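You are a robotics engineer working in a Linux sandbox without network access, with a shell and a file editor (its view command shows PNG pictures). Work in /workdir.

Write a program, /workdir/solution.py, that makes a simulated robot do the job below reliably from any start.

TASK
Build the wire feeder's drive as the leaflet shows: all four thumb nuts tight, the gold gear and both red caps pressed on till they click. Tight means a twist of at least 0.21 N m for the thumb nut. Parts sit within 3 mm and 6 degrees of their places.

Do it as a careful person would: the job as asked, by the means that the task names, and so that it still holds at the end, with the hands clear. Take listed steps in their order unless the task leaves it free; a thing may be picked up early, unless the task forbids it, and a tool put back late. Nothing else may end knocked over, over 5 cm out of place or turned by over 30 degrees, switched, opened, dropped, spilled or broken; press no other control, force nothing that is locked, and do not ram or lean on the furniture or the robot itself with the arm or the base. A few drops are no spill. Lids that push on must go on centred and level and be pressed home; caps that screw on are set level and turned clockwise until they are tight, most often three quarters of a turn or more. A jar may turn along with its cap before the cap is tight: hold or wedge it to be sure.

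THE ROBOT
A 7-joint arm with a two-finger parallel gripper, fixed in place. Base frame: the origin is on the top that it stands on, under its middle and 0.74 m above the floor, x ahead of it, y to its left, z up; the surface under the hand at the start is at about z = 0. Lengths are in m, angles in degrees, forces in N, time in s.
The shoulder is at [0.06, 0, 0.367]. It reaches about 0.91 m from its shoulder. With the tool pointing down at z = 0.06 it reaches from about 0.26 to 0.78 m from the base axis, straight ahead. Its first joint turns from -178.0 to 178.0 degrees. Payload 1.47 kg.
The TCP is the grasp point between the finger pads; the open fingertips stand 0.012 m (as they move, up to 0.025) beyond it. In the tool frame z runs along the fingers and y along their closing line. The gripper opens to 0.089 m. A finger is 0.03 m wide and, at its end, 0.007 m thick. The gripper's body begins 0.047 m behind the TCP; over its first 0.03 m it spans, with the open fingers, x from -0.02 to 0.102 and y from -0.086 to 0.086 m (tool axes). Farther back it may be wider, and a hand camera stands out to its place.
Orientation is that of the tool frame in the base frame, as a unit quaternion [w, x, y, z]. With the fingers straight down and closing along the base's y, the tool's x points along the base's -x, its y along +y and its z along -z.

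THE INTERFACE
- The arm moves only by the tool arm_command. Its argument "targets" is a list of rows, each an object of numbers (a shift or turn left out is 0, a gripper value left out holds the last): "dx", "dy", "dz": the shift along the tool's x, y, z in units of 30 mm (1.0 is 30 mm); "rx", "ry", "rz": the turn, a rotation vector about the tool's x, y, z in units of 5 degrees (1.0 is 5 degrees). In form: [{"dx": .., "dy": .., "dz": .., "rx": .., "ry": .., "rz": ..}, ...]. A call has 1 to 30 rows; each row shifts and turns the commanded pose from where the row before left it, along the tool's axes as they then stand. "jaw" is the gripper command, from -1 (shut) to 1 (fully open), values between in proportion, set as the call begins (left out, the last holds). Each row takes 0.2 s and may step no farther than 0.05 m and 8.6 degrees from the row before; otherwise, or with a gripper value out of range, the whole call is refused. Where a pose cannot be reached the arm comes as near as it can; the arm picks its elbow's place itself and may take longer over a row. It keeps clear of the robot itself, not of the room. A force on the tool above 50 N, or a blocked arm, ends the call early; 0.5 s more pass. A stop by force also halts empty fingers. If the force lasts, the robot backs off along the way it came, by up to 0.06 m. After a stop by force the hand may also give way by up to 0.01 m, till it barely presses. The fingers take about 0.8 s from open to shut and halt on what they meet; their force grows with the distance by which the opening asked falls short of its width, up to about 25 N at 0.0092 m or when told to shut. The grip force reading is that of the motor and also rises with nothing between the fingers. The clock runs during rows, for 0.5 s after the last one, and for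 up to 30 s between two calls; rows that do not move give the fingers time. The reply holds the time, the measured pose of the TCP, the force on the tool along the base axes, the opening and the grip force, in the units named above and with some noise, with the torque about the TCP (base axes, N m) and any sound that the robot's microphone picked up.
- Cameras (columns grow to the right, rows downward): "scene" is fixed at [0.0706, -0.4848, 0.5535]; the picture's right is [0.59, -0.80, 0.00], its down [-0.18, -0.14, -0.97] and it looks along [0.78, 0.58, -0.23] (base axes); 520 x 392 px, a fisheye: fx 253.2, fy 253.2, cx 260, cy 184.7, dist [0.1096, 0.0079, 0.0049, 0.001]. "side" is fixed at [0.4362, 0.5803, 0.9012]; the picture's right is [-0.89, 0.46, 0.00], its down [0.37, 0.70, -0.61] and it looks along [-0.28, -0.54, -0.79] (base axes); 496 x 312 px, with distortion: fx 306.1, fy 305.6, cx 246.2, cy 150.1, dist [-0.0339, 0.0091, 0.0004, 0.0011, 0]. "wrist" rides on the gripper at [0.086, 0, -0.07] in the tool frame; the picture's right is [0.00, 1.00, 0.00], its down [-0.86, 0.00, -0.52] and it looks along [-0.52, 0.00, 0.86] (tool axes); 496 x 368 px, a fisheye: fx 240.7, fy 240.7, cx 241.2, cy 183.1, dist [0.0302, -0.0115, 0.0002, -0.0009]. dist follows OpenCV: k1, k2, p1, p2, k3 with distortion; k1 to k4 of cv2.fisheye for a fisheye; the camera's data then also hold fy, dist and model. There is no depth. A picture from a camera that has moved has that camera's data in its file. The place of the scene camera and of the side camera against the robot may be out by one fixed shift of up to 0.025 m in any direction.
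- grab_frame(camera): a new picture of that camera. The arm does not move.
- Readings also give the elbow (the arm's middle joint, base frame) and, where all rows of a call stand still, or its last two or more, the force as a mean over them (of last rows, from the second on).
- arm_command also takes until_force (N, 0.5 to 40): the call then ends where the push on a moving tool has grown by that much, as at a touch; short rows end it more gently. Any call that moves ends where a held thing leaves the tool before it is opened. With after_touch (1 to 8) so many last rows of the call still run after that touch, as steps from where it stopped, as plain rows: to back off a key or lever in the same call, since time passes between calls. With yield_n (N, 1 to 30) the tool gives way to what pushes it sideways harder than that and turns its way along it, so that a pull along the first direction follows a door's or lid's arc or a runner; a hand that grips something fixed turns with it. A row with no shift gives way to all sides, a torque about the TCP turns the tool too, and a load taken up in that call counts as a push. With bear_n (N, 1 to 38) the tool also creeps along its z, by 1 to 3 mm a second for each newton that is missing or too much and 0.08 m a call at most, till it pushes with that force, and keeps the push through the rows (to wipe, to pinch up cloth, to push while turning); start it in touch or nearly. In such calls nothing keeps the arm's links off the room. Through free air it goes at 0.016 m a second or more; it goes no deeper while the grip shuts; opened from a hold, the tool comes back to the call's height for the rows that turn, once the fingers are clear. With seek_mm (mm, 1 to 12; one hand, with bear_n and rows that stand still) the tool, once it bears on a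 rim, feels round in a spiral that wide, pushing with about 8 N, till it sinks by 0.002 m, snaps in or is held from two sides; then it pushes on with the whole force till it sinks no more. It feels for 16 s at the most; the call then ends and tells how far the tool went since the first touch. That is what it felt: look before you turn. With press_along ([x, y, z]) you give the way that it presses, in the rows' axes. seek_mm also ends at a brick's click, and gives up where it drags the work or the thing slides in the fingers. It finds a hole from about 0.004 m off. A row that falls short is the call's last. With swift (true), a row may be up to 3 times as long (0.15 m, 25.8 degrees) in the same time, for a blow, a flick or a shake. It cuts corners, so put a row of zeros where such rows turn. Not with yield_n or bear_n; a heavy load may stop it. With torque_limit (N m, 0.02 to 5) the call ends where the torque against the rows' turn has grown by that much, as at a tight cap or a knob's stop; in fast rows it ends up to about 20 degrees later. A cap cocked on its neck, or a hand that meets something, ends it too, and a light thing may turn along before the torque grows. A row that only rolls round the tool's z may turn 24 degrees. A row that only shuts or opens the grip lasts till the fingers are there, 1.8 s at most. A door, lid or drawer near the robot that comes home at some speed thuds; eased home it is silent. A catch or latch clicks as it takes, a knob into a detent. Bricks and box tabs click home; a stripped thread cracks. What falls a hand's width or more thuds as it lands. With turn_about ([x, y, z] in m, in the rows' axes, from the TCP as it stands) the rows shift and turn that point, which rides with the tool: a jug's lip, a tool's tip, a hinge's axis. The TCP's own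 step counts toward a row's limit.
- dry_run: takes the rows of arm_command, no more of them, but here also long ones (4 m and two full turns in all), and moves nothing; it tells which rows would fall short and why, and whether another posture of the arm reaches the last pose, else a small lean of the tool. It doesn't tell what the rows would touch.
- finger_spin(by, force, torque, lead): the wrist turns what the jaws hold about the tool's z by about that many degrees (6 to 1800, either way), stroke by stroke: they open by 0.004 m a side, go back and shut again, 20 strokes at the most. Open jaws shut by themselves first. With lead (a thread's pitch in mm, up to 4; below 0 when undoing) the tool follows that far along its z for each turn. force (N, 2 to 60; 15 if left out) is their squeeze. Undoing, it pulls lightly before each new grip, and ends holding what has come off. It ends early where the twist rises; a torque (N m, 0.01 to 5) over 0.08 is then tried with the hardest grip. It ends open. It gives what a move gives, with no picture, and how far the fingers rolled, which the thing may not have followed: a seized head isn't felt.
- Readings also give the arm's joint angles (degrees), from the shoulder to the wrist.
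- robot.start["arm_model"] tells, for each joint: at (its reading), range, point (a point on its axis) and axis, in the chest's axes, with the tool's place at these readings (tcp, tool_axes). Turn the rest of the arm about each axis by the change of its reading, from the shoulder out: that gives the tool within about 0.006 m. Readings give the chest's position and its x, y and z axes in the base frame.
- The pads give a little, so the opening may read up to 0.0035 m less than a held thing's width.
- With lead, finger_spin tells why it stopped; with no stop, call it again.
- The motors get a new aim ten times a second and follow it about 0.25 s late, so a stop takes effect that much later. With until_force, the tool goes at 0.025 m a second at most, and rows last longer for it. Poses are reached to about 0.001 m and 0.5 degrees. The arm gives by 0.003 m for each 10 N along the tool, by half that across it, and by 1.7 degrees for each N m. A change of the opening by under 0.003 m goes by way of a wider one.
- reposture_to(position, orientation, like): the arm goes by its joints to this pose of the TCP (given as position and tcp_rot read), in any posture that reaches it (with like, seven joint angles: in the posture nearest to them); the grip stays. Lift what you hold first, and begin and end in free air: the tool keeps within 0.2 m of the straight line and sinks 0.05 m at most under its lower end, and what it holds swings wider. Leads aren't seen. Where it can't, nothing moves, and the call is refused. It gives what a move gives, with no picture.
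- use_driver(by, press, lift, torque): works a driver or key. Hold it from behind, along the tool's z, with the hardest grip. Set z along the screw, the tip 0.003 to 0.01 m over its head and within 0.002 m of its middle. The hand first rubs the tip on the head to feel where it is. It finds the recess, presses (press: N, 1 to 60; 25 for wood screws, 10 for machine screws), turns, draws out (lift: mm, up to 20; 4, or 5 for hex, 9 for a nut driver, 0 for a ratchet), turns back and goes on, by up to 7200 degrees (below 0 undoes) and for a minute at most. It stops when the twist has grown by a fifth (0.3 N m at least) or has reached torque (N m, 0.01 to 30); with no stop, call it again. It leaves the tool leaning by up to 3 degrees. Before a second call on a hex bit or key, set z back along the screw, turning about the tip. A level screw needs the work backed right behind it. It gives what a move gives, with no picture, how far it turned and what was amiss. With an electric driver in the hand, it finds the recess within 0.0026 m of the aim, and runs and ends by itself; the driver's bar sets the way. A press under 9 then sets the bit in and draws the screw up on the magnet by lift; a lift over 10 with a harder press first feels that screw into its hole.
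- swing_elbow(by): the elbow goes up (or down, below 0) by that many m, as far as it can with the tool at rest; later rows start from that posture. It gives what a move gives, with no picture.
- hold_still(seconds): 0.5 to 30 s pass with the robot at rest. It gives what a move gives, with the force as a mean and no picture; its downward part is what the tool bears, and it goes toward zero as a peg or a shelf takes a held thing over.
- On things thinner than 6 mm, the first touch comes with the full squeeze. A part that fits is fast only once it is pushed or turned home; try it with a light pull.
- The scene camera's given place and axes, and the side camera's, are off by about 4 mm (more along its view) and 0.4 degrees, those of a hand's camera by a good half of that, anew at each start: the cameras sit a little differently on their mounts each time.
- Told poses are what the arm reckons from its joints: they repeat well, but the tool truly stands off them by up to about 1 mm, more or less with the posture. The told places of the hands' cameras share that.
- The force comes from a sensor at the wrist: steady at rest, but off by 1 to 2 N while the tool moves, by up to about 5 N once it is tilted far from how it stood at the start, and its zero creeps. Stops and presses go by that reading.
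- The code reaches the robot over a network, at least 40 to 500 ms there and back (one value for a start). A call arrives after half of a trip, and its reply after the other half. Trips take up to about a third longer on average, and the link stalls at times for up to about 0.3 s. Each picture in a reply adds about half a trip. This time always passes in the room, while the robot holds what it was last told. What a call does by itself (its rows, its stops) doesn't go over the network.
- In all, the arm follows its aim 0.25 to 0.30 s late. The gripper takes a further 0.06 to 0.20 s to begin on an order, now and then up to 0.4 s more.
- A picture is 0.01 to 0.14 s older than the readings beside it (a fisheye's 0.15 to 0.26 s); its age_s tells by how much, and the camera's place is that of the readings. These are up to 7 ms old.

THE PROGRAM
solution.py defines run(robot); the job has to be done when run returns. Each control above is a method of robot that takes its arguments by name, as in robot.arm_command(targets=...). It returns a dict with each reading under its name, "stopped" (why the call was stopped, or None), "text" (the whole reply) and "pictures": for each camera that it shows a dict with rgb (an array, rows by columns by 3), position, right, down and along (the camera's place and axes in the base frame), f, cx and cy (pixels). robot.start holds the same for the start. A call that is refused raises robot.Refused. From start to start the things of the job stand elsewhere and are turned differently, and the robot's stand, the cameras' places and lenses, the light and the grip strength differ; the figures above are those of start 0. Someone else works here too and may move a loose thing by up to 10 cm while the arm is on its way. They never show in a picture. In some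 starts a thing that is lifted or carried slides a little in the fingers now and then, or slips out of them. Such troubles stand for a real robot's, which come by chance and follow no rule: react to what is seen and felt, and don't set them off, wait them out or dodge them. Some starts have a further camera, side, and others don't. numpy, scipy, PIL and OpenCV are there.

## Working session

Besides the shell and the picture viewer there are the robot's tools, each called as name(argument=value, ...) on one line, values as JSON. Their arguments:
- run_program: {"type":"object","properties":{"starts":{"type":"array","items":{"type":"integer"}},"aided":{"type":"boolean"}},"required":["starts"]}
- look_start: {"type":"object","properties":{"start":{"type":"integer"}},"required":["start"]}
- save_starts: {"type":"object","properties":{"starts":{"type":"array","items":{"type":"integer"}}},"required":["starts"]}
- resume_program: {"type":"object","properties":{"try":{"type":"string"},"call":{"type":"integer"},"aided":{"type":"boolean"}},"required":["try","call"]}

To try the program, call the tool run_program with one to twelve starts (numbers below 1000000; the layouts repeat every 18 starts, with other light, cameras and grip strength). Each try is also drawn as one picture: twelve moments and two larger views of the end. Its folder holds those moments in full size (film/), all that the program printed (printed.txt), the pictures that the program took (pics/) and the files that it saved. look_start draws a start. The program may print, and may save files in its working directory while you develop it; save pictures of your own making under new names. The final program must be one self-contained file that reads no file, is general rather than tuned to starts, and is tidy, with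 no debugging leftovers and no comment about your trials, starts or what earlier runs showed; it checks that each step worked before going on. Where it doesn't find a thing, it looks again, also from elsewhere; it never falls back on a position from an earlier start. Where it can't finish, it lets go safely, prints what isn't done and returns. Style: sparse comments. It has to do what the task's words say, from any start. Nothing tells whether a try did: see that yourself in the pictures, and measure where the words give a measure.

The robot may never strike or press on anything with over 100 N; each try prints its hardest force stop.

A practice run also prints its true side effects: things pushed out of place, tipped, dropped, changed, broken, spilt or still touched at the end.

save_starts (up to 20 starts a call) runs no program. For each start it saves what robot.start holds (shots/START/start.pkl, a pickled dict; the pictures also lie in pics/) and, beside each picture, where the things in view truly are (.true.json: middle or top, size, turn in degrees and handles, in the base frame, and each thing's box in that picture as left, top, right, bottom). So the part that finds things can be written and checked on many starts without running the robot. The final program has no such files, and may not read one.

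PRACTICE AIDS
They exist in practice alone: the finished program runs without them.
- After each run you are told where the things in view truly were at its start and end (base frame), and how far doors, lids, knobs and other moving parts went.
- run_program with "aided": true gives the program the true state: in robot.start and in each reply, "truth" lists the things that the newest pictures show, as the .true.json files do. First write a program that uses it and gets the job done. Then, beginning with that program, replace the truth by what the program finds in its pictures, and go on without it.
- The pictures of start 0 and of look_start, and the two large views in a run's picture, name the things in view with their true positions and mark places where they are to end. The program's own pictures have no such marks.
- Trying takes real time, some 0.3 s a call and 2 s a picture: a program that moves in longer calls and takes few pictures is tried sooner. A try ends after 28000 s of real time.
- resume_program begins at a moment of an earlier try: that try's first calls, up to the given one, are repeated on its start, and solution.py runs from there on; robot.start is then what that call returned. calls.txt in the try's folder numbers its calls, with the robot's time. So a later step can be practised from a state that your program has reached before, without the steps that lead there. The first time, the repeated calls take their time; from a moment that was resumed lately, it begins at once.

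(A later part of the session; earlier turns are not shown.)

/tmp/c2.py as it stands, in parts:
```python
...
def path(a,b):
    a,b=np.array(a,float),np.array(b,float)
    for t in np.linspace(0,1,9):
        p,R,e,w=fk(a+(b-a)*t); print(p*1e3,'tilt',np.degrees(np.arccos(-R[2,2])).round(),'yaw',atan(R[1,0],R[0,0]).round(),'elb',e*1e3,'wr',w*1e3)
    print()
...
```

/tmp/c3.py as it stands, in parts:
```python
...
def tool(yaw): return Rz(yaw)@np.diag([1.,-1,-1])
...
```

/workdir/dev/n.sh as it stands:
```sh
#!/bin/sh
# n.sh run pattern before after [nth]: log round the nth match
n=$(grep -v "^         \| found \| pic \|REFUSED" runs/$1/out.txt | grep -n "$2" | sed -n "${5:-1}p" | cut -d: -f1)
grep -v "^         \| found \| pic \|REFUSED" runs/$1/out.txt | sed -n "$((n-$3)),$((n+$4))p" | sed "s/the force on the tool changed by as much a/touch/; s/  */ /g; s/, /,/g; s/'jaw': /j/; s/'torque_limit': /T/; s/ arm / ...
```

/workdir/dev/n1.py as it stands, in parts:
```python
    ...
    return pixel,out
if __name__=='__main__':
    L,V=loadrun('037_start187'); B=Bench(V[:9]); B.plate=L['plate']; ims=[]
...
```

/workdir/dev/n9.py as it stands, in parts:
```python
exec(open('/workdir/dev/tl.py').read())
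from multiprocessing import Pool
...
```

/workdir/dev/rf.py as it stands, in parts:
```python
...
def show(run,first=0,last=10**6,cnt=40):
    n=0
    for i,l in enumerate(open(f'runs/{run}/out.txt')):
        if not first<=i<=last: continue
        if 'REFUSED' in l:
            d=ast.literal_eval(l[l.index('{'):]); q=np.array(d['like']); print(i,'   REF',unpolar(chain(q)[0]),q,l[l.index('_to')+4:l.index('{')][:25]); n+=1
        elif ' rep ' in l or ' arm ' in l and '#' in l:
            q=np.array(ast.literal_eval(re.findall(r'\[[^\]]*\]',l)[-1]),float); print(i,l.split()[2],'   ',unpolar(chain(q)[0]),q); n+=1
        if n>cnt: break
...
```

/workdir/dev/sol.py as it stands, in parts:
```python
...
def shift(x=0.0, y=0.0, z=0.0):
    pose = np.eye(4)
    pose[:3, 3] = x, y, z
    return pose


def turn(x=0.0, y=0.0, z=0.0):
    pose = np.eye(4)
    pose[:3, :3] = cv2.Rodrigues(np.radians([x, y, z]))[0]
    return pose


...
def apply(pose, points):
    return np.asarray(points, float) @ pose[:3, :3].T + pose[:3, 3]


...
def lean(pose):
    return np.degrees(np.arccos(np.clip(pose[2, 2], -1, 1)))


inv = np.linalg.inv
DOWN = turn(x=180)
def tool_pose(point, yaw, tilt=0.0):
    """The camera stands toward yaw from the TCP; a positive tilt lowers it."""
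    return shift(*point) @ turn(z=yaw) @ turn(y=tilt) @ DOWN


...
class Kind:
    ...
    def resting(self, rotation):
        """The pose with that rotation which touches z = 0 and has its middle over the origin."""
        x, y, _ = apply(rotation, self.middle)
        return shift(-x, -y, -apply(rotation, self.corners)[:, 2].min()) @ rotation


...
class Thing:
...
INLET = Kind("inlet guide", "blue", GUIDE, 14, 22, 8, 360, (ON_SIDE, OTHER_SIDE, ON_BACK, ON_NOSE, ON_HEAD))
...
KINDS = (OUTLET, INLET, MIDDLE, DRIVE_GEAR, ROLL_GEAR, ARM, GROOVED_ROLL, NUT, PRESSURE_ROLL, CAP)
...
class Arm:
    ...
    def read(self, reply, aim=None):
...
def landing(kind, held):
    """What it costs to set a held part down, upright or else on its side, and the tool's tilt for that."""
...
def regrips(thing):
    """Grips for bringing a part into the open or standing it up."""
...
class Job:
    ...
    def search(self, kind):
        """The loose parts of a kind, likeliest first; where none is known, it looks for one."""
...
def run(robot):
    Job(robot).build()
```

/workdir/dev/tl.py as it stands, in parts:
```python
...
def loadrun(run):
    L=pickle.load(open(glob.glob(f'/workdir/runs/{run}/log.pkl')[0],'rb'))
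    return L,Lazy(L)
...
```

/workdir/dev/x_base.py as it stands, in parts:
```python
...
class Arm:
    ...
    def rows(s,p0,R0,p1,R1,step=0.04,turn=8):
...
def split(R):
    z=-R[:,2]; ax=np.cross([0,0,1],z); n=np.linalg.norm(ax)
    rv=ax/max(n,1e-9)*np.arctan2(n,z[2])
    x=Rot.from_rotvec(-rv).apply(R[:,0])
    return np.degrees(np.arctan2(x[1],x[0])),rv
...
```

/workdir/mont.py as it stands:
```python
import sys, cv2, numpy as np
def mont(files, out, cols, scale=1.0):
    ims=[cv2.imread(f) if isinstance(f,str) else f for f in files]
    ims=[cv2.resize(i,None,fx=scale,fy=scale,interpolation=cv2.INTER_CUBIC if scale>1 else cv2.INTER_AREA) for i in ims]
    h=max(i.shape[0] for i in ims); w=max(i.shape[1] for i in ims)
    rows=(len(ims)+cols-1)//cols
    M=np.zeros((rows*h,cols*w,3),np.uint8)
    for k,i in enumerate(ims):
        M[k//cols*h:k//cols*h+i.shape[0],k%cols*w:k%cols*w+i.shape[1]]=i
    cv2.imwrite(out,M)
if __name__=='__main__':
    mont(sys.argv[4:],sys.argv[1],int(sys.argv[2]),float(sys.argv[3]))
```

View /tmp/a.png

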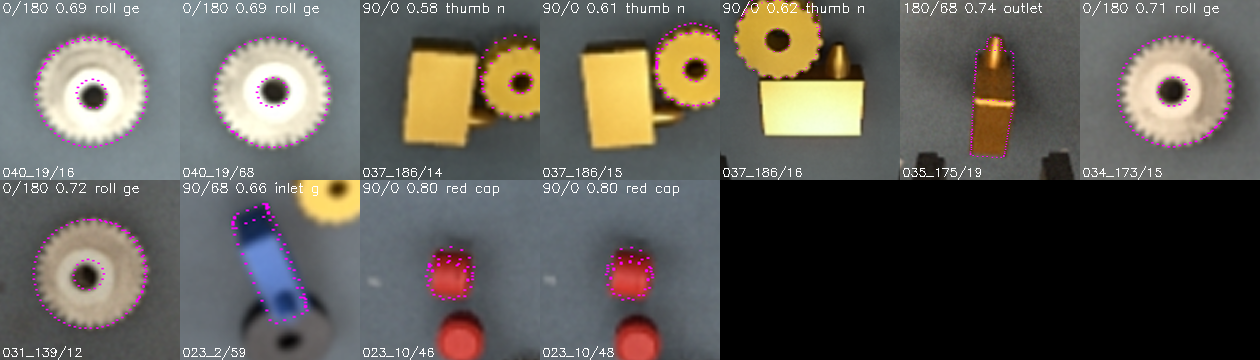

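run_program(starts=[180,181,182,183,184,185,186,187], aided=true)

```text
start 180: the program ran to its end; ended at 1018 s after 587 calls; force stops 0; side effects: none; picture: runs/041_start180/film.png
truly, at the start (base frame, m): inlet guide middle [0.357, -0.084, 0.02], turned -138.0 degrees; middle guide middle [0.067, 0.405, 0.02], turned -7.0 degrees; outlet guide middle [0.272, -0.227, 0.02], turned -57.0 degrees; roll gear middle [0.316, 0.267, 0.014], turned 176.0 degrees; grooved roll middle [0.326, 0.182, 0.006], turned 101.0 degrees; pressure arm middle [0.397, 0.245, 0.019], turned -121.0 degrees; pressure roll middle [0.386, 0.099, 0.006], turned 180.0 degrees; roll gear middle [0.298, -0.155, 0.014], turned 121.0 degrees; grooved roll middle [0.116, -0.352, 0.006], turned 38.0 degrees; pressure arm middle [0.173, 0.183, 0.019], turned -142.0 degrees; pressure roll middle [0.28, -0.326, 0.006], turned 127.0 degrees; drive gear middle [0.23, 0.327, 0.012], turned 43.0 degrees; roll cap middle [0.246, 0.405, 0.008], turned -13.0 degrees; thumb nut middle [0.334, 0.353, 0.009], turned 176.0 degrees; thumb nut middle [0.056, 0.298, 0.009], turned 131.0 degrees; roll cap middle [0.172, -0.365, 0.008], turned -9.0 degrees
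truly, at the end (base frame, m): inlet guide middle [0.258, 0.087, 0.058], turned -90.0 degrees; middle guide middle [0.258, 0.015, 0.058], turned 90.0 degrees; outlet guide middle [0.258, -0.057, 0.058], turned -90.0 degrees; roll gear middle [0.238, -0.019, 0.06], turned 35.0 degrees; grooved roll middle [0.166, 0.356, 0.019], turned -136.0 degrees; pressure arm middle [0.458, 0.281, 0.01], turned -25.0 degrees; pressure roll middle [0.386, 0.099, 0.006], turned 180.0 degrees; roll gear middle [0.238, 0.049, 0.06], turned 170.0 degrees; grooved roll middle [0.116, -0.352, 0.006], turned 38.0 degrees; pressure arm middle [0.162, 0.359, 0.057], turned -107.0 degrees; pressure roll middle [0.28, -0.326, 0.006], turned 127.0 degrees; drive gear middle [0.217, 0.015, 0.058], turned -4.0 degrees; roll cap middle [0.246, 0.405, 0.008], turned -13.0 degrees; thumb nut middle [0.334, 0.353, 0.009], turned 176.0 degrees; thumb nut middle [0.056, 0.298, 0.009], turned 131.0 degrees; roll cap middle [0.172, -0.365, 0.008], turned -9.0 degrees
Not home: pressure arm, pressure arm, grooved roll, grooved 
|1 |3 |5 |6
max err 2.1
sim 1018 s, real 695 s, 587 calls

start 181: the program ran to its end; ended at 989 s after 571 calls; force stops 0; side effects: feed pinion on the floor; picture: runs/041_start181/film.png
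truly, at the start (base frame, m): inlet guide middle [0.675, 0.201, 0.02], turned 166.0 degrees; middle guide middle [0.315, 0.106, 0.02], turned -71.0 degrees; outlet guide middle [0.259, -0.256, 0.02], turned -153.0 degrees; roll gear middle [0.451, -0.009, 0.014], turned -15.0 degrees; grooved roll middle [0.53, 0.055, 0.006], turned 174.0 degrees; pressure arm middle [0.419, 0.322, 0.019], turned 172.0 degrees; pressure roll middle [0.489, 0.186, 0.006], turned 121.0 degrees; roll gear middle [0.248, -0.418, 0.014], turned 46.0 degrees; grooved roll middle [0.07, -0.323, 0.006], turned 143.0 degrees; pressure arm middle [0.245, 0.112, 0.019], turned 22.0 degrees; pressure roll middle [0.146, -0.279, 0.006], turned -11.0 degrees; drive gear middle [0.416, 0.061, 0.012], turned 121.0 degrees; roll cap middle [0.24, 0.212, 0.008], turned 47.0 degrees; thumb nut middle [0.591, 0.002, 0.009], turned -166.0 degrees; thumb nut middle [0.6, 0.163, 0.009], turned 17.0 degrees; roll cap middle [0.265, -0.317, 0.008], turned 47.0 degrees
truly, at the end (base frame, m): inlet guide middle [0.35, -0.015, 0.058], turned -135.0 degrees; middle guide middle [0.299, -0.065, 0.058], turned -135.0 degrees; outlet guide middle [0.248, -0.116, 0.058], turned -135.0 degrees; roll gear middle [0.451, -0.009, 0.014], turned -15.0 degrees; grooved roll middle [0.53, 0.055, 0.006], turned 174.0 degrees; pressure arm middle [0.419, 0.322, 0.019], turned 172.0 degrees; pressure roll middle [0.489, 0.186, 0.006], turned 121.0 degrees; roll gear middle [0.248, -0.418, 0.014], turned 46.0 degrees; grooved roll middle [0.07, -0.323, 0.006], turned 143.0 degrees; pressure arm middle [0.245, 0.112, 0.019], turned 22.0 degrees; pressure roll middle [0.146, -0.279, 0.006], turned -11.0 degrees; drive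 gear middle [-1.144, 1.493, -0.72], turned 142.0 degrees; roll cap middle [0.24, 0.212, 0.008], turned 47.0 degrees; thumb nut middle [0.591, 0.002, 0.009], turned -166.0 degrees; thumb nut middle [0.6, 0.163, 0.009], turned 17.0 degrees; roll cap middle [0.265, -0.317, 0.008], turned 47.0 degrees
Not home: drive gear, roll gear, roll gear, pressure arm, pr
|0 |2 gear was found.x13
max err 1.1
sim 989 s, real 727 s, 571 calls

start 182: the program ran to its end; ended at 1378 s after 635 calls; force stops 0; side effects: none; picture: runs/041_start182/film.png
truly, at the start (base frame, m): inlet guide middle [0.622, 0.155, 0.02], turned -63.0 degrees; middle guide middle [0.515, 0.135, 0.02], turned -131.0 degrees; outlet guide middle [0.313, -0.311, 0.02], turned 11.0 degrees; roll gear middle [0.531, 0.217, 0.014], turned 86.0 degrees; grooved roll middle [0.67, 0.354, 0.006], turned -25.0 degrees; pressure arm middle [0.356, -0.142, 0.019], turned 70.0 degrees; pressure roll middle [0.278, 0.163, 0.006], turned -50.0 degrees; roll gear middle [0.291, -0.39, 0.014], turned 14.0 degrees; grooved roll middle [0.425, -0.163, 0.006], turned -130.0 degrees; pressure arm middle [0.218, -0.122, 0.019], turned -161.0 degrees; pressure roll middle [-0.044, -0.22, 0.006], turned 86.0 degrees; drive gear middle [0.642, 0.254, 0.012], turned -77.0 degrees; roll cap middle [0.555, 0.07, 0.008], turned 163.0 degrees; thumb nut middle [0.515, 0.041, 0.009], turned -24.0 degrees; thumb nut middle [0.327, 0.222, 0.009], turned 62.0 degrees; roll cap middle [0.083, -0.226, 0.008], turned 36.0 degrees
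truly, at the end (base frame, m): inlet guide middle [0.42, 0.056, 0.058], turned -135.0 degrees; middle guide middle [0.37, 0.005, 0.058], turned -135.0 degrees; outlet guide middle [0.319, -0.046, 0.058], turned -135.0 degrees; roll gear middle [0.379, 0.043, 0.06], turned 31.0 degrees; grooved roll middle [0.332, -0.006, 0.068], turned -125.0 degrees; pressure arm middle [0.349, -0.059, 0.065], turned 67.0 degrees; pressure roll middle [0.408, 0.014, 0.068], turned -95.0 degrees; roll gear middle [0.332, -0.005, 0.06], turned 69.0 degrees; grooved roll middle [0.379, 0.043, 0.068], turned -95.0 degrees; pressure arm middle [0.434, 0.026, 0.065], turned -157.0 degrees; pressure roll middle [0.359, -0.034, 0.068], turned -159.0 degrees; drive gear middle [0.341, 0.034, 0.058], turned -93.0 degrees; roll cap middle [0.36, -0.034, 0.082], turned -171.0 degrees; thumb nut middle [0.38, 0.043, 0.083], turned 64.0 degrees; thumb nut middle [0.332, -0.005, 0.083], turned 50.0 degrees; roll cap middle [0.408, 0.015, 0.082], turned 81.0 degrees
The drive is built.
|2 |6 |8 |11 |12 |13 |16
max err 1.3
sim 1378 s, real 928 s, 635 calls

start 183: the program ran to its end; ended at 968 s after 522 calls; force stops 0; side effects: none; picture: runs/041_start183/film.png
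truly, at the start (base frame, m): inlet guide middle [0.349, 0.18, 0.02], turned 171.0 degrees; middle guide middle [0.394, 0.078, 0.02], turned 140.0 degrees; outlet guide middle [0.45, -0.01, 0.02], turned -50.0 degrees; roll gear middle [0.315, 0.232, 0.014], turned 22.0 degrees; grooved roll middle [0.374, 0.348, 0.006], turned 123.0 degrees; pressure arm middle [0.469, 0.162, 0.019], turned 139.0 degrees; pressure roll middle [0.465, 0.411, 0.006], turned 170.0 degrees; roll gear middle [0.209, -0.296, 0.014], turned 151.0 degrees; grooved roll middle [0.076, -0.3, 0.006], turned 144.0 degrees; pressure arm middle [-0.005, -0.203, 0.019], turned 34.0 degrees; pressure roll middle [0.169, -0.196, 0.006], turned 48.0 degrees; drive gear middle [0.506, 0.067, 0.012], turned -4.0 degrees; roll cap middle [0.431, -0.046, 0.008], turned 140.0 degrees; thumb nut middle [0.487, 0.332, 0.009], turned 28.0 degrees; thumb nut middle [0.545, 0.233, 0.009], turned 99.0 degrees; roll cap middle [0.353, -0.085, 0.008], turned -73.0 degrees
truly, at the end (base frame, m): inlet guide middle [0.315, 0.091, 0.058], turned -135.0 degrees; middle guide middle [0.264, 0.04, 0.058], turned -135.0 degrees; outlet guide middle [0.213, -0.011, 0.058], turned -135.0 degrees; roll gear middle [0.315, 0.232, 0.014], turned 22.0 degrees; grooved roll middle [0.374, 0.348, 0.006], turned 123.0 degrees; pressure arm middle [0.469, 0.162, 0.019], turned 139.0 degrees; pressure roll middle [0.465, 0.411, 0.006], turned 170.0 degrees; roll gear middle [0.209, -0.296, 0.014], turned 151.0 degrees; grooved roll middle [0.076, -0.3, 0.006], turned 144.0 degrees; pressure arm middle [-0.005, -0.203, 0.019], turned 34.0 degrees; pressure roll middle [0.169, -0.196, 0.006], turned 48.0 degrees; drive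 gear middle [0.335, 0.081, 0.067], turned 33.0 degrees; roll cap middle [0.431, -0.046, 0.008], turned 140.0 degrees; thumb nut middle [0.487, 0.332, 0.009], turned 28.0 degrees; thumb nut middle [0.545, 0.233, 0.009], turned 99.0 degrees; roll cap middle [0.353, -0.085, 0.008], turned -73.0 degrees
Not home: drive gear, roll gear, roll gear, pressure arm, pr
|3 gear was found.x14
max err 0.7
sim 968 s, real 720 s, 522 calls

start 184: the program ran to its end; ended at 2095 s after 991 calls; force stops 0; side effects: none; picture: runs/041_start184/film.png
truly, at the start (base frame, m): inlet guide middle [0.212, 0.253, 0.02], turned -104.0 degrees; middle guide middle [0.258, 0.582, 0.02], turned 152.0 degrees; outlet guide middle [0.284, -0.141, 0.02], turned -102.0 degrees; roll gear middle [0.367, 0.182, 0.014], turned 109.0 degrees; grooved roll middle [0.155, 0.465, 0.006], turned -9.0 degrees; pressure arm middle [0.135, 0.317, 0.019], turned -115.0 degrees; pressure roll middle [0.394, 0.253, 0.006], turned -100.0 degrees; roll gear middle [0.429, -0.01, 0.014], turned -133.0 degrees; grooved roll middle [0.166, -0.202, 0.006], turned -135.0 degrees; pressure arm middle [0.401, -0.101, 0.019], turned -157.0 degrees; pressure roll middle [0.408, -0.321, 0.006], turned 119.0 degrees; drive gear middle [0.083, 0.503, 0.012], turned -123.0 degrees; roll cap middle [0.34, 0.397, 0.008], turned -12.0 degrees; thumb nut middle [0.312, 0.454, 0.009], turned -132.0 degrees; thumb nut middle [0.403, 0.345, 0.009], turned -23.0 degrees; thumb nut middle [0.478, -0.119, 0.009], turned -118.0 degrees
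truly, at the end (base frame, m): inlet guide middle [0.261, 0.308, 0.007], turned -155.0 degrees; middle guide middle [0.258, 0.115, 0.058], turned 90.0 degrees; outlet guide middle [0.258, 0.043, 0.058], turned -90.0 degrees; roll gear middle [0.238, 0.149, 0.06], turned 126.0 degrees; grooved roll middle [0.238, 0.082, 0.068], turned -18.0 degrees; pressure arm middle [0.288, 0.175, 0.065], turned -112.0 degrees; pressure roll middle [0.279, 0.15, 0.068], turned -100.0 degrees; roll gear middle [0.238, 0.081, 0.06], turned -121.0 degrees; grooved roll middle [0.239, 0.149, 0.068], turned 164.0 degrees; pressure arm middle [0.289, 0.055, 0.065], turned 112.0 degrees; pressure roll middle [0.278, 0.081, 0.068], turned -164.0 degrees; drive gear middle [0.217, 0.115, 0.058], turned -41.0 degrees; roll cap middle [0.278, 0.149, 0.082], turned 121.0 degrees; thumb nut middle [0.298, 0.199, 0.07], turned -101.0 degrees; thumb nut middle [0.298, 0.031, 0.07], turned -10.0 degrees; roll cap middle [0.278, 0.081, 0.082], turned 7.0 degrees
The drive is built.
|0 |3 where it lies. |4 where it was. |6 |8 |9 |10 |11 the thumb nut.x3 |13 |16 |17
OFF inlet guide [  2.7 120.2 -50.8] -65 90
max err 130.5
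sim 2095 s, real 1430 s, 991 calls

start 185: the program ran to its end; ended at 1761 s after 672 calls; force stops 0; side effects: none; picture: runs/041_start185/film.png
truly, at the start (base frame, m): inlet guide middle [-0.013, 0.65, 0.02], turned 115.0 degrees; middle guide middle [0.363, 0.505, 0.02], turned -160.0 degrees; outlet guide middle [0.364, 0.31, 0.02], turned 59.0 degrees; roll gear middle [0.093, 0.458, 0.014], turned 91.0 degrees; grooved roll middle [0.205, 0.668, 0.006], turned 66.0 degrees; pressure arm middle [0.403, 0.675, 0.019], turned -1.0 degrees; pressure roll middle [0.201, 0.741, 0.006], turned -97.0 degrees; roll gear middle [0.203, 0.094, 0.014], turned 46.0 degrees; grooved roll middle [0.243, -0.029, 0.006], turned 57.0 degrees; pressure arm middle [0.237, 0.252, 0.019], turned -122.0 degrees; pressure roll middle [0.34, 0.189, 0.006], turned -84.0 degrees; drive gear middle [0.422, 0.322, 0.012], turned 48.0 degrees; roll cap middle [0.177, 0.562, 0.008], turned -8.0 degrees; thumb nut middle [0.368, 0.56, 0.009], turned -85.0 degrees; thumb nut middle [0.315, 0.756, 0.009], turned 32.0 degrees; roll cap middle [0.475, 0.138, 0.008], turned -113.0 degrees
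truly, at the end (base frame, m): inlet guide middle [0.258, 0.487, 0.058], turned -90.0 degrees; middle guide middle [0.258, 0.415, 0.058], turned -89.0 degrees; outlet guide middle [0.258, 0.343, 0.058], turned -91.0 degrees; roll gear middle [0.238, 0.449, 0.06], turned 71.0 degrees; grooved roll middle [0.238, 0.382, 0.068], turned 143.0 degrees; pressure arm middle [0.288, 0.355, 0.065], turned 112.0 degrees; pressure roll middle [0.278, 0.382, 0.068], turned -158.0 degrees; roll gear middle [0.238, 0.381, 0.06], turned 106.0 degrees; grooved roll middle [0.238, 0.449, 0.068], turned 127.0 degrees; pressure arm middle [0.288, 0.475, 0.065], turned -111.0 degrees; pressure roll middle [0.278, 0.449, 0.068], turned 25.0 degrees; drive gear middle [0.216, 0.415, 0.058], turned 77.0 degrees; roll cap middle [0.278, 0.449, 0.082], turned -27.0 degrees; thumb nut middle [0.238, 0.449, 0.083], turned -125.0 degrees; thumb nut middle [0.298, 0.499, 0.07], turned 140.0 degrees; roll cap middle [0.278, 0.381, 0.082], turned -43.0 degrees
The drive is built.
|1 where it lies. |2 |3 |7 |8 |10 |13 |14 |15 |16
max err 1.8
sim 1760 s, real 1124 s, 672 calls

start 186: the program ran to its end; ended at 681 s after 364 calls; force stops 0; side effects: none; picture: runs/041_start186/film.png
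truly, at the start (base frame, m): inlet guide middle [0.564, 0.089, 0.02], turned -48.0 degrees; middle guide middle [0.695, 0.291, 0.02], turned 140.0 degrees; outlet guide middle [0.149, -0.255, 0.02], turned 19.0 degrees; roll gear middle [0.508, 0.282, 0.014], turned -165.0 degrees; grooved roll middle [0.661, 0.349, 0.006], turned 107.0 degrees; pressure arm middle [0.732, 0.415, 0.019], turned -25.0 degrees; pressure roll middle [0.674, 0.143, 0.006], turned -21.0 degrees; roll gear middle [0.443, -0.017, 0.014], turned 2.0 degrees; grooved roll middle [0.553, 0.026, 0.006], turned 9.0 degrees; pressure arm middle [0.208, -0.074, 0.019], turned 16.0 degrees; pressure roll middle [0.347, -0.219, 0.006], turned -18.0 degrees; drive gear middle [0.575, 0.521, 0.012], turned -125.0 degrees; roll cap middle [0.358, 0.304, 0.008], turned 104.0 degrees; thumb nut middle [0.543, 0.232, 0.009], turned 146.0 degrees; thumb nut middle [0.614, 0.213, 0.009], turned -132.0 degrees; roll cap middle [0.224, -0.164, 0.008], turned -140.0 degrees
truly, at the end (base frame, m): 
Not home: inlet guide, drive gear, roll gear, roll gear, pre
|1 in the fingers. |2 guide was found.x14
Traceback (most recent call last):
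  File "solution.py", line 1740, in run
    t = min(T, key=lambda t: norm(1000 * np.array(t['centre']) - b.middle) + 99 * (t['name'] != b.kind.name.replace('red', 'roll')))
ValueError: min() iterable argument is empty

sim 680 s, real 471 s, 364 calls

start 187: the program ran to its end; ended at 1311 s after 721 calls; force stops 0; side effects: none; picture: runs/041_start187/film.png
truly, at the start (base frame, m): inlet guide middle [0.325, 0.399, 0.02], turned -41.0 degrees; middle guide middle [0.449, 0.284, 0.02], turned 10.0 degrees; outlet guide middle [0.297, -0.176, 0.02], turned -82.0 degrees; roll gear middle [0.179, 0.258, 0.014], turned 82.0 degrees; grooved roll middle [0.303, 0.519, 0.006], turned -92.0 degrees; pressure arm middle [0.416, 0.048, 0.019], turned -6.0 degrees; pressure roll middle [0.299, 0.329, 0.006], turned 153.0 degrees; roll gear middle [0.517, -0.28, 0.014], turned -74.0 degrees; grooved roll middle [0.38, -0.34, 0.006], turned -94.0 degrees; pressure arm middle [0.397, 0.13, 0.019], turned 115.0 degrees; pressure roll middle [0.314, -0.05, 0.006], turned 71.0 degrees; drive gear middle [0.31, 0.26, 0.012], turned -90.0 degrees; roll cap middle [0.071, 0.405, 0.008], turned 41.0 degrees; thumb nut middle [0.231, 0.475, 0.009], turned 177.0 degrees; thumb nut middle [0.161, 0.359, 0.009], turned 143.0 degrees; roll cap middle [0.365, -0.288, 0.008], turned -27.0 degrees
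truly, at the end (base frame, m): inlet guide middle [0.258, 0.187, 0.058], turned -90.0 degrees; middle guide middle [0.258, 0.115, 0.058], turned -90.0 degrees; outlet guide middle [0.258, 0.043, 0.058], turned -90.0 degrees; roll gear middle [0.217, 0.202, 0.06], turned 101.0 degrees; grooved roll middle [0.303, 0.519, 0.006], turned -92.0 degrees; pressure arm middle [0.416, 0.048, 0.019], turned -6.0 degrees; pressure roll middle [0.299, 0.329, 0.006], turned 153.0 degrees; roll gear middle [0.238, 0.149, 0.06], turned -44.0 degrees; grooved roll middle [0.38, -0.34, 0.006], turned -94.0 degrees; pressure arm middle [0.397, 0.13, 0.019], turned 115.0 degrees; pressure roll middle [0.314, -0.05, 0.006], turned 71.0 degrees; drive gear middle [0.217, 0.115, 0.058], turned -94.0 degrees; roll cap middle [0.071, 0.405, 0.008], turned 41.0 degrees; thumb nut middle [0.231, 0.475, 0.009], turned 177.0 degrees; thumb nut middle [0.161, 0.359, 0.009], turned 143.0 degrees; roll cap middle [0.365, -0.288, 0.008], turned -27.0 degrees
Not home: roll gear, pressure arm, pressure arm, grooved rol
|0 |2 |3 |4 gear was found.x15
max err 1.7
sim 1311 s, real 919 s, 721 calls
```

```bash
cd /workdir; grep "grip \|TROUBLE\|DROP" runs/041_start180/out.txt | sed -n '/DROP pressure/,$p' | grep -v "#" | cut -c1-170 | head -24; cat > /tmp/a.py <<'E'
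exec(open('/workdir/dev/tl.py').read())
import re
def after(run,name,n=3,nth=-1,step=1):
    L,V=loadrun(run); i0=int(re.findall('DROP %s view (\d+)'%name,open(f'runs/{run}/out.txt').read())[nth]); ims=[]
    for i in range(i0,min(i0+n*step,len(V)),step):
        v=V[i]; im=np.ascontiguousarray(v.rgb[...,::-1]); cv2.putText(im,f'{run[-3:]}/{i}',(4,16),0,.6,(0,255,255)); ims.append(im)
        print(run,i,[(np.round(np.array(t['centre'])*1000).tolist(), t.get('tilt')) for t in v.truth if name in t['name']])
    return ims
if __name__=='__main__': mont(after('041_start180','pressure arm',6,step=2),'/tmp/a.png',3)
E
cp /tmp/a.py dev/after.py; OPENBLAS_NUM_THREADS=1 python3 /tmp/a.py 2>&1 | grep -v Warn
```

```text
 665.1 DROP pressure arm view 72
 669.6 TROUBLE the pressure arm slipped out of the fingers
 674.4 grip 0.1s pressure arm [336.6 209.3  10. ] yaw -53 lean 90 sc 0.78+0.03 ([37.0, 358.0, 26.0, -90.0, 0.0, 0.0], 26.1, 'slanted')
 680.3 grip 0.1s pressure arm [336.9 209.1  10. ] yaw -53 lean 90 sc 0.79+0.08 ([37.0, 358.0, 26.0, -90.0, 0.0, 0.0], 26.1, 'slanted')
 700.0 grip 0.1s pressure arm [462. 280.  10.] yaw -25 lean 90 sc 0.77+0.03 ([35.0, 499.0, 26.0, -60.0, -0.0, 0.0], 26.3, 'slanted')
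 706.6 grip 0.1s pressure arm [461.6 279.7  10. ] yaw -25 lean 90 sc 0.75+0.07 ([35.0, 499.0, 26.0, -60.0, -0.0, 0.0], 26.3, 'slanted')
 726.9 grip 0.1s pressure arm [461.2 280.6  10. ] yaw -25 lean 90 sc 0.78+0.04 ([36.0, 499.0, 26.0, 120.0, 0.0, -0.0], 26.4, 'slanted')
 733.3 grip 0.1s pressure arm [461.  280.6  10. ] yaw -25 lean 90 sc 0.76+0.07 ([36.0, 499.0, 26.0, 119.0, 0.0, -0.0], 26.4, 'slanted')
 755.2 grip 0.1s pressure arm [460.3 280.6  10. ] yaw -24 lean 90 sc 0.76+0.02 ([36.0, 498.0, 26.0, -60.0, -0.0, 0.0], 25.8, 'slanted')
 759.6 grip 0.1s pressure arm [459.5 280.7  10. ] yaw -25 lean 90 sc 0.75+0.06 ([36.0, 498.0, 26.0, -60.0, -0.0, 0.0], 25.8, 'slanted')
 778.3 grip 0.1s pressure arm [461.  280.3  10. ] yaw -25 lean 90 sc 0.77+0.03 ([36.0, 499.0, 26.0, -60.0, -0.0, 0.0], 26.3, 'slanted')
 784.6 grip 0.1s pressure arm [460.1 280.4  10. ] yaw -25 lean 90 sc 0.75+0.07 ([36.0, 498.0, 26.0, -60.0, -0.0, 0.0], 26.3, 'slanted')
 805.5 grip 0.1s pressure arm [460.5 279.9  10. ] yaw -24 lean 90 sc 0.78+0.04 ([36.0, 498.0, 26.0, 120.0, 0.0, -0.0], 26.4, 'slanted')
 811.6 grip 0.1s pressure arm [460.3 280.   10. ] yaw -25 lean 90 sc 0.77+0.07 ([36.0, 498.0, 26.0, 120.0, 0.0, -0.0], 26.4, 'slanted')
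 834.2 grip 0.1s pressure arm [460.3 280.1  10. ] yaw -24 lean 90 sc 0.76+0.03 ([36.0, 498.0, 26.0, -60.0, -0.0, 0.0], 25.8, 'slanted')
 838.7 grip 0.1s pressure arm [459.9 280.2  10. ] yaw -24 lean 90 sc 0.76+0.07 ([36.0, 498.0, 26.0, -60.0, -0.0, 0.0], 25.8, 'slanted')
 857.3 grip 0.1s pressure arm [460.2 280.   10. ] yaw -25 lean 90 sc 0.78+0.04 ([36.0, 498.0, 26.0, -60.0, -0.0, 0.0], 26.3, 'slanted')
 863.7 grip 0.1s pressure arm [459.9 280.1  10. ] yaw -24 lean 90 sc 0.76+0.09 ([36.0, 498.0, 26.0, -60.0, -0.0, 0.0], 26.3, 'slanted')
 883.9 grip 0.1s pressure arm [461.2 280.6  10. ] yaw -25 lean 90 sc 0.78+0.04 ([36.0, 499.0, 26.0, 120.0, 0.0, -0.0], 26.4, 'slanted')
 890.1 grip 0.1s pressure arm [461.  280.7  10. ] yaw -25 lean 90 sc 0.75+0.06 ([36.0, 499.0, 26.0, 119.0, 0.0, -0.0], 26.4, 'slanted')
 912.3 grip 0.1s pressure arm [460.6 281.1  10. ] yaw -24 lean 90 sc 0.77+0.02 ([36.0, 499.0, 26.0, -60.0, -0.0, 0.0], 25.8, 'slanted')
 917.7 grip 0.1s pressure arm [460.2 280.8  10. ] yaw -25 lean 90 sc 0.77+0.08 ([36.0, 498.0, 26.0, -60.0, -0.0, 0.0], 25.8, 'slanted')
 936.5 grip 0.1s pressure arm [461.2 280.   10. ] yaw -25 lean 90 sc 0.78+0.04 ([36.0, 499.0, 26.0, -60.0, -0.0, 0.0], 26.3, 'slanted')
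 943.4 grip 0.1s pressure arm [460.7 279.9  10. ] yaw -24 lean 90 sc 0.76+0.09 ([36.0, 498.0, 26.0, -60.0, -0.0, 0.0], 26.3, 'slanted')
  L,V=loadrun(run); i0=int(re.findall('DROP %s view (\d+)'%name,open(f'runs/{run}/out.txt').read())[nth]); ims=[]
041_start180 72 [([336.0, 209.0, 10.0], 90), ([162.0, 359.0, 57.0], 0)]
041_start180 74 [([460.0, 280.0, 10.0], 90), ([162.0, 359.0, 57.0], 0)]
041_start180 76 [([459.0, 281.0, 10.0], 90), ([162.0, 359.0, 57.0], 0)]
041_start180 78 [([458.0, 281.0, 10.0], 90), ([162.0, 359.0, 57.0], 0)]
041_start180 80 [([459.0, 281.0, 10.0], 90), ([162.0, 359.0, 57.0], 0)]
041_start180 82 [([459.0, 280.0, 10.0], 90), ([162.0, 359.0, 57.0], 0)]
```

View /tmp/a.png

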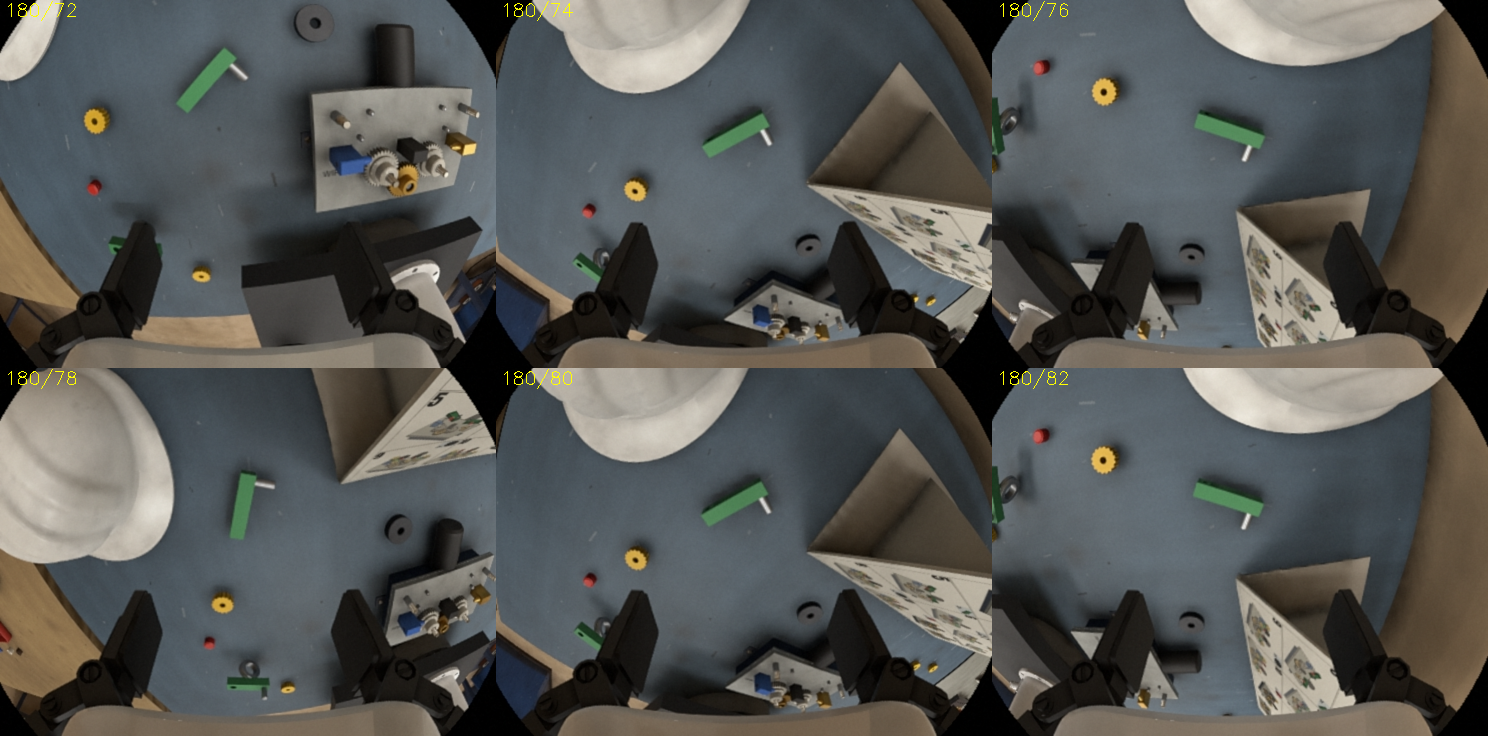

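```bash
cd /workdir; cat > /tmp/a.py <<'E'
exec(open('/workdir/dev/tl.py').read())
for k in KINDS:
  if k is INLET: continue
  for rest in k.tipped:
    t=Thing(k,shift(460,280)@turn(z=-25)@k.resting(turn(*rest)))
    out={}
    for g in sorted(regrips(t)):
        c,tilt=landing(k,g.held); z=(tool_pose((0,0,0),0,tilt)@g.held)
        key='up' if lean(z)<45 else 'side'
        out.setdefault(key,'%s cost %.0f w%.0f lean %.0f pick %.0f'%(key,g.cost,g.width,lean(z),lean(g.tool@DOWN)))
    print(k.name,rest,list(out.values()))
E
OPENBLAS_NUM_THREADS=1 python3 /tmp/a.py
cat > /tmp/a.py <<'E'
__name__='x'; exec(open('/workdir/dev/after.py').read())
mont(after('041_start186','inlet guide',3)+after('041_start183','drive gear',2)+after('041_start187','roll gear',1),'/tmp/a.png',3)
E
OPENBLAS_NUM_THREADS=1 python3 /tmp/a.py 2>&1 | grep ^041; tail -5 runs/041_start186/out.txt | cut -c1-200
```

```text
outlet guide (90, 0, 0) ['up cost 12 w24 lean 2 pick 40', 'side cost 26 w24 lean 90 pick 0']
outlet guide (-90, 0, 0) ['up cost 12 w24 lean 2 pick 40', 'side cost 26 w24 lean 90 pick 0']
outlet guide (0, -90, 0) ['up cost 10 w14 lean 2 pick 40', 'side cost 35 w40 lean 90 pick 50']
outlet guide (0, 68, 0) ['up cost 6 w14 lean 2 pick 30', 'side cost 158 w14 lean 56 pick 50']
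outlet guide (180, 0, 0) ['side cost 35 w24 lean 92 pick 50']
middle guide (90, 0, 0) ['up cost 11 w20 lean 2 pick 40', 'side cost 26 w20 lean 90 pick 0']
middle guide (0, -90, 0) ['up cost 10 w14 lean 2 pick 40', 'side cost 36 w40 lean 90 pick 40']
drive gear (120, 0, 0) ['up cost 23 w39 lean 18 pick 40', 'side cost 29 w39 lean 91 pick 15']
drive gear (90, 0, 0) ['up cost 14 w39 lean 4 pick 50', 'side cost 28 w39 lean 90 pick 0']
drive gear (180, 0, 0) ['side cost 36 w39 lean 94 pick 40']
roll gear (119, 0, 0) ['up cost 22 w39 lean 17 pick 40', 'side cost 29 w39 lean 92 pick 15']
roll gear (90, 0, 0) ['up cost 14 w39 lean 4 pick 50', 'side cost 28 w39 lean 90 pick 0']
roll gear (180, 0, 0) ['side cost 36 w39 lean 94 pick 40']
pressure arm (90, 0, 0) ['up cost 15 w10 lean 4 pick 50', 'side cost 26 w16 lean 90 pick 0']
pressure arm (-90, 0, 0) ['up cost 15 w10 lean 4 pick 50', 'side cost 26 w16 lean 90 pick 0']
pressure arm (0, -160, 0) ['side cost 88 w20 lean 58 pick 40']
grooved roll (90, 0, 0) ['up cost 12 w39 lean 12 pick 40', 'side cost 22 w39 lean 50 pick 0']
thumb nut (38, 0, 0) ['up cost 5 w28 lean 3 pick 15']
thumb nut (90, 0, 0) ['up cost 12 w28 lean 10 pick 30', 'side cost 27 w28 lean 90 pick 0']
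thumb nut (180, 0, 0) ['side cost 41 w28 lean 96 pick 50']
pressure roll (90, 0, 0) ['up cost 12 w39 lean 12 pick 40', 'side cost 22 w39 lean 50 pick 0']
red cap (90, 0, 0) ['up cost 18 w18 lean 4 pick 30', 'side cost 27 w18 lean 90 pick 0']
red cap (180, 0, 0) ['side cost 40 w18 lean 92 pick 50']
041_start186 37 []
041_start186 38 []
041_start186 39 []
041_start183 22 [([335.0, 81.0, 67.0], 77)]
041_start183 23 [([335.0, 81.0, 67.0], 77)]
041_start187 33 [([217.0, 202.0, 60.0], 0), ([517.0, -280.0, 14.0], 0)]
 680.2 Traceback (most recent call last):
  File "solution.py", line 1740, in run
    t = min(T, key=lambda t: norm(1000 * np.array(t['centre']) - b.middle) + 99 * (t['name'] != b.kind.name.replace('red', 'roll')))
ValueError: min() iterable argument is empty
```

View /tmp/a.png

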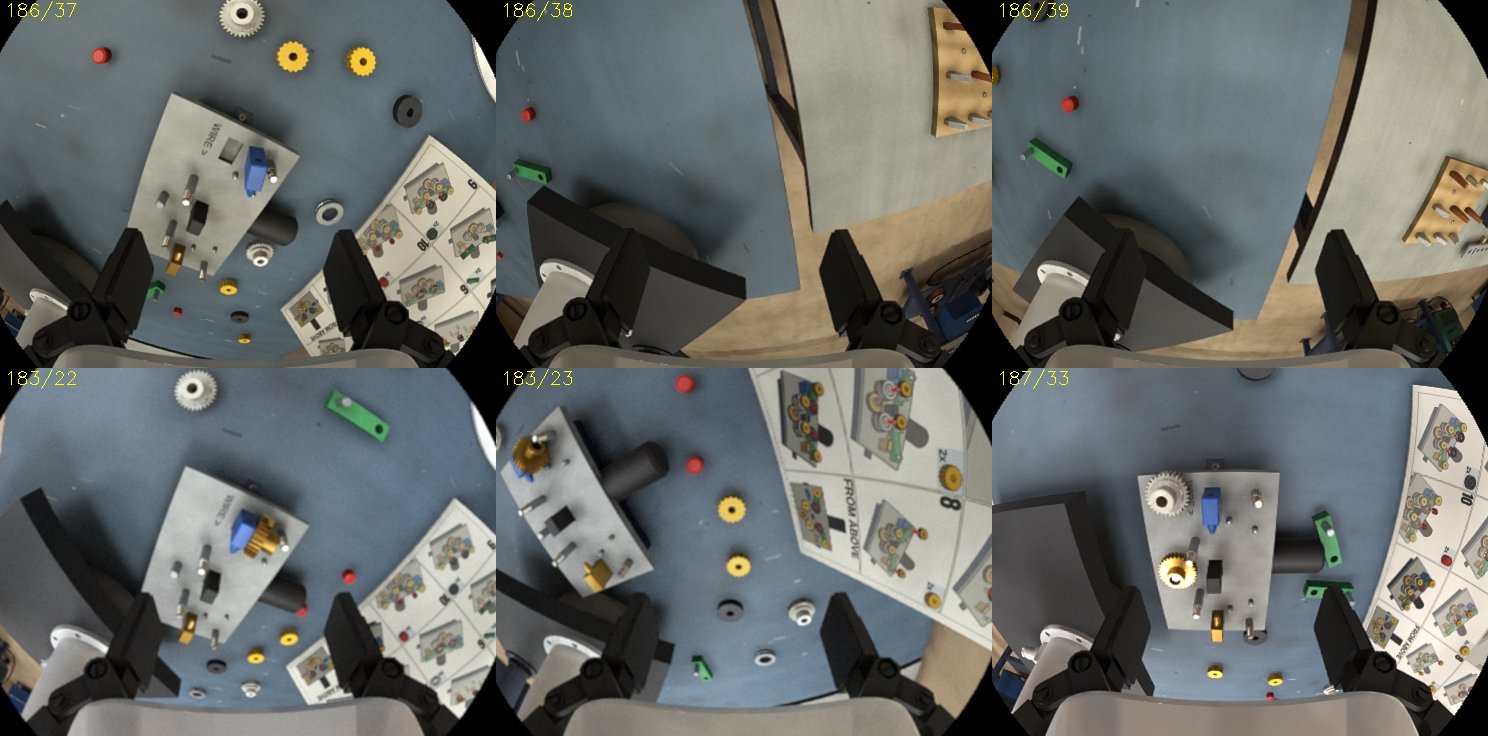

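```bash
cd /workdir; cat > /tmp/a.py <<'E'
exec(open('/workdir/dev/tl.py').read())
import re,os
L,V=loadrun('041_start184'); last=None
for i,l in enumerate(L['views']):
    t=[(np.round(np.array(t['centre'])*1000).tolist(), t.get('tilt')) for t in l['truth'] or [] if 'inlet' in t['name']]
    if t and t!=last: print(i,l['call'],l['built'],t); last=t
n=0;rows=[]
runs=sorted(glob.glob('runs/02[589]*')+glob.glob('runs/03[01345]*'))
for run in runs:
    s=open(run+'/out.txt').read().split('\n')
    if any('DROP' in x for x in s): continue
    n+=1
    p=[x for x in s if ' plate [' in x]
    if not p: continue
    m=re.search(r'plate \[(.*?)\] (\S+)',p[-1]); T=shift(*map(float,m[1].split()))@turn(z=float(m[2]))
    for j,x in enumerate(s):
        if 'TROUBLE' in x and 'slipped' in x:
            m=re.search(r' \[([-\d. ]+)\] F',s[j-1])
            if m: P=np.array(m[1].split(),float); q=apply(inv(T),P); rows.append((max(abs(q[0])-105,abs(q[1]+5)-67),P[2],os.path.basename(run),x.split()[3:5]))
print(n,len(rows)); print([(round(r[0]),round(r[1]),r[2],r[3][1]) for r in sorted(rows) if r[0]<25]); print(np.percentile([r[1] for r in rows],[10,50,90]))
E
OPENBLAS_NUM_THREADS=1 python3 /tmp/a.py
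```

```text
0 5 0 [([212.0, 253.0, 20.0], 0)]
22 118 2 [([258.0, 187.0, 80.0], 0)]
23 130 3 [([258.0, 187.0, 58.0], 0)]
24 140 3 [([261.0, 308.0, 7.0], 90)]
84 627 13 [([262.0, 310.0, 7.0], 90)]
85 648 13 [([260.0, 308.0, 7.0], 90)]
87 664 13 [([261.0, 307.0, 7.0], 90)]
89 673 13 [([261.0, 308.0, 7.0], 90)]
92 56
[(-61, 107, '028_start99', 'guide'), (-53, 128, '033_start156', 'roll'), (-51, 135, '029_start13', 'roll'), (-42, 136, '034_start171', 'roll'), (-41, 127, '028_start105', 'cap'), (-36, 125, '034_start168', 'roll'), (-25, 151, '030_start112', 'gear'), (-17, 157, '035_start175', 'guide'), (-17, 203, '034_start165', 'nut'), (-16, 134, '025_start77', 'roll'), (-11, 135, '025_start77', 'roll'), (-3, 134, '035_start178', 'roll'), (4, 137, '028_start98', 'arm'), (5, 196, '029_start4', 'gear'), (7, 255, '029_start6', 'arm'), (12, 136, '035_start177', 'roll'), (14, 254, '034_start166', 'roll'), (15, 189, '035_start179', 'gear'), (21, 158, '035_start175', 'guide'), (22, 148, '034_start171', 'gear'), (22, 156, '031_start126', 'guide'), (24, 178, '025_start87', 'arm')]
[ 86.2 135.6 206.2]
```

```bash
cd /workdir; sh dev/n.sh 041_start184 "DROP drive gear" 16 8; grep " plate \[" runs/041_start184/out.txt;  cat > /tmp/a.py <<'E'
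exec(open('/workdir/dev/tl.py').read())
L,V=loadrun('041_start184')
mont([np.ascontiguousarray(V[i].rgb[...,::-1]) for i in (23,24,25)],'/tmp/a.png',3)
E
OPENBLAS_NUM_THREADS=1 python3 /tmp/a.py
```

```text
 205.0 seated [-0.1 -1.3 -0.4]
 206.7 #121 1 rz0 {j-0.55} [258.3 193.7 84.7] F [-0.1,-0.7,-0.2] Tz 0.02 gap 19.9/0.1 [-20,66,79,148,94,-64,-144] 
 208.9 #122 8 rz0 [258.5 193.2 134.7] F [-0.1,-0.1,0.2] Tz 0.0 gap 19.9/0.1 [-24,64,89,148,104,-68,-149] 
 208.9 ===== step 3 drive gear 0.3s [([36.0,195.0,85.0,-36.0],-10.0)]
 208.9 grip 0.1s drive gear [ 83. 503.4 12. ] yaw 0 lean 0 sc 0.70+0.02 ([87.0,504.0,39.0,-37.0,-0.0,0.0],-9.9,'')
 212.2 #123 10 rz67 {j-0.28} [225.1 285.7 255. ] F [-0.1,-0.2,0.2] Tz 0.01 gap 31.8/0.1 [-9,46,96,126,131,-69,-90] 
 213.4 #124 rep 0 rz0 [224.8 286.1 255.5] F [-0.4,-0.3,0.5] Tz 0.0 gap 31.8/0.2 [-6,61,102,128,120,-81,-80] 
 215.1 #125 rep 0 rz0 [287.7 432.1 207. ] F [-0.3,-1.0,0.4] Tz 0.05 gap 31.8/0.1 [18,26,66,137,81,-38,-40] 
 216.8 #126 rep 0 rz0 [243.3 422.4 205.8] F [0.0,-0.7,0.3] Tz 0.03 gap 31.8/0.1 [38,1,34,150,38,1,0] 
 218.5 #127 rep 0 rz0 [200.4 244.3 205. ] F [0.1,0.3,0.6] Tz 0.01 gap 31.8/0.1 [59,-26,1,164,1,42,37] 
 221.1 #128 9 rz-27 [ 83. 503.3 88.9] F [0.0,-0.1,0.4] Tz 0.01 gap 31.8/0.2 [77,30,10,120,-10,30,44] 
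 222.2 grip 0.0s drive gear [ 83. 503.6 12. ] yaw -0 lean 0 sc 0.72+0.10 ([87.0,504.0,39.0,3.0,-0.0,-0.0],-9.9,'')
 224.9 #131 6 rz-40 {j-0.28} [ 82.9 503.2 88.7] F [-0.2,-0.4,0.3] Tz 0.0 gap 31.8/0.0 [69,32,18,120,-18,31,10] 
 227.6 #132 5 rz0 {'until_force': 5} [ 83.4 503.6 38.2] F [0.2,-0.1,0.3] Tz 0.01 gap 31.8/0.0 [72,39,15,118,-22,26,13] 
 228.8 #133 1 rz0 {j-1.0} [ 83.4 503.7 38.3] F [0.0,-0.5,0.9] Tz 0.01 gap 19.9/27.9 [72,39,15,118,-22,26,13] 
 232.9 #134 13 rz79 [276.5 208.4 204.7] F [0.5,-0.5,-0.7] Tz 0.0 gap 19.9/28.1 [42,-21,2,160,1,41,32] 
 232.9 DROP drive gear view 24
 234.3 #135 1 rz7 {j-0.37} [276.6 182. 205.1] F [0.0,0.3,0.5] Tz -0.01 gap 28.3/0.0 [39,-26,1,164,1,42,36] thud 
 236.0 #136 3 rz0 {j-1.0} [276.5 182.1 205.1] F [0.3,0.3,0.5] Tz 0.0 gap 0.0/20.3 [39,-26,1,164,1,42,36] 
 236.8 #137 1 rz0 [276.5 182. 205.1] F [0.2,0.4,0.6] Tz 0.0 gap 0.0/20.0 [39,-26,1,164,1,42,36] 
 236.8 TROUBLE the drive gear slipped out of the fingers
 236.8 ===== step 3 drive gear 0.1s [([36.0,195.0,85.0,54.0],-10.0)]
 240.3 #138 13 rz-86 {j1.0} [284.6 188.3 189.4] F [0.0,-0.1,0.6] Tz 0.01 gap 88.9/0.1 [53,-21,-14,163,-8,38,-44] 
 245.9 #141 7 rz40 {j1.0} [343.3 0.9 189.1] F [0.0,-0.4,-0.1] Tz 0.03 gap 88.9/0.0 [26,-25,-30,164,-19,40,-37] 
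 252.6 #144 15 rz-61 {j1.0} [317.3 464.5 189.7] F [0.4,-0.9,0.0] Tz 0.02 gap 88.9/0.1 [65,19,-4,119,2,37,-52] 
  59.0 plate [258.5 115.8  46. ] -89.87 mount [ 0.1  1.7 -0.4] [-0.15, 0.02, -0.04]
```

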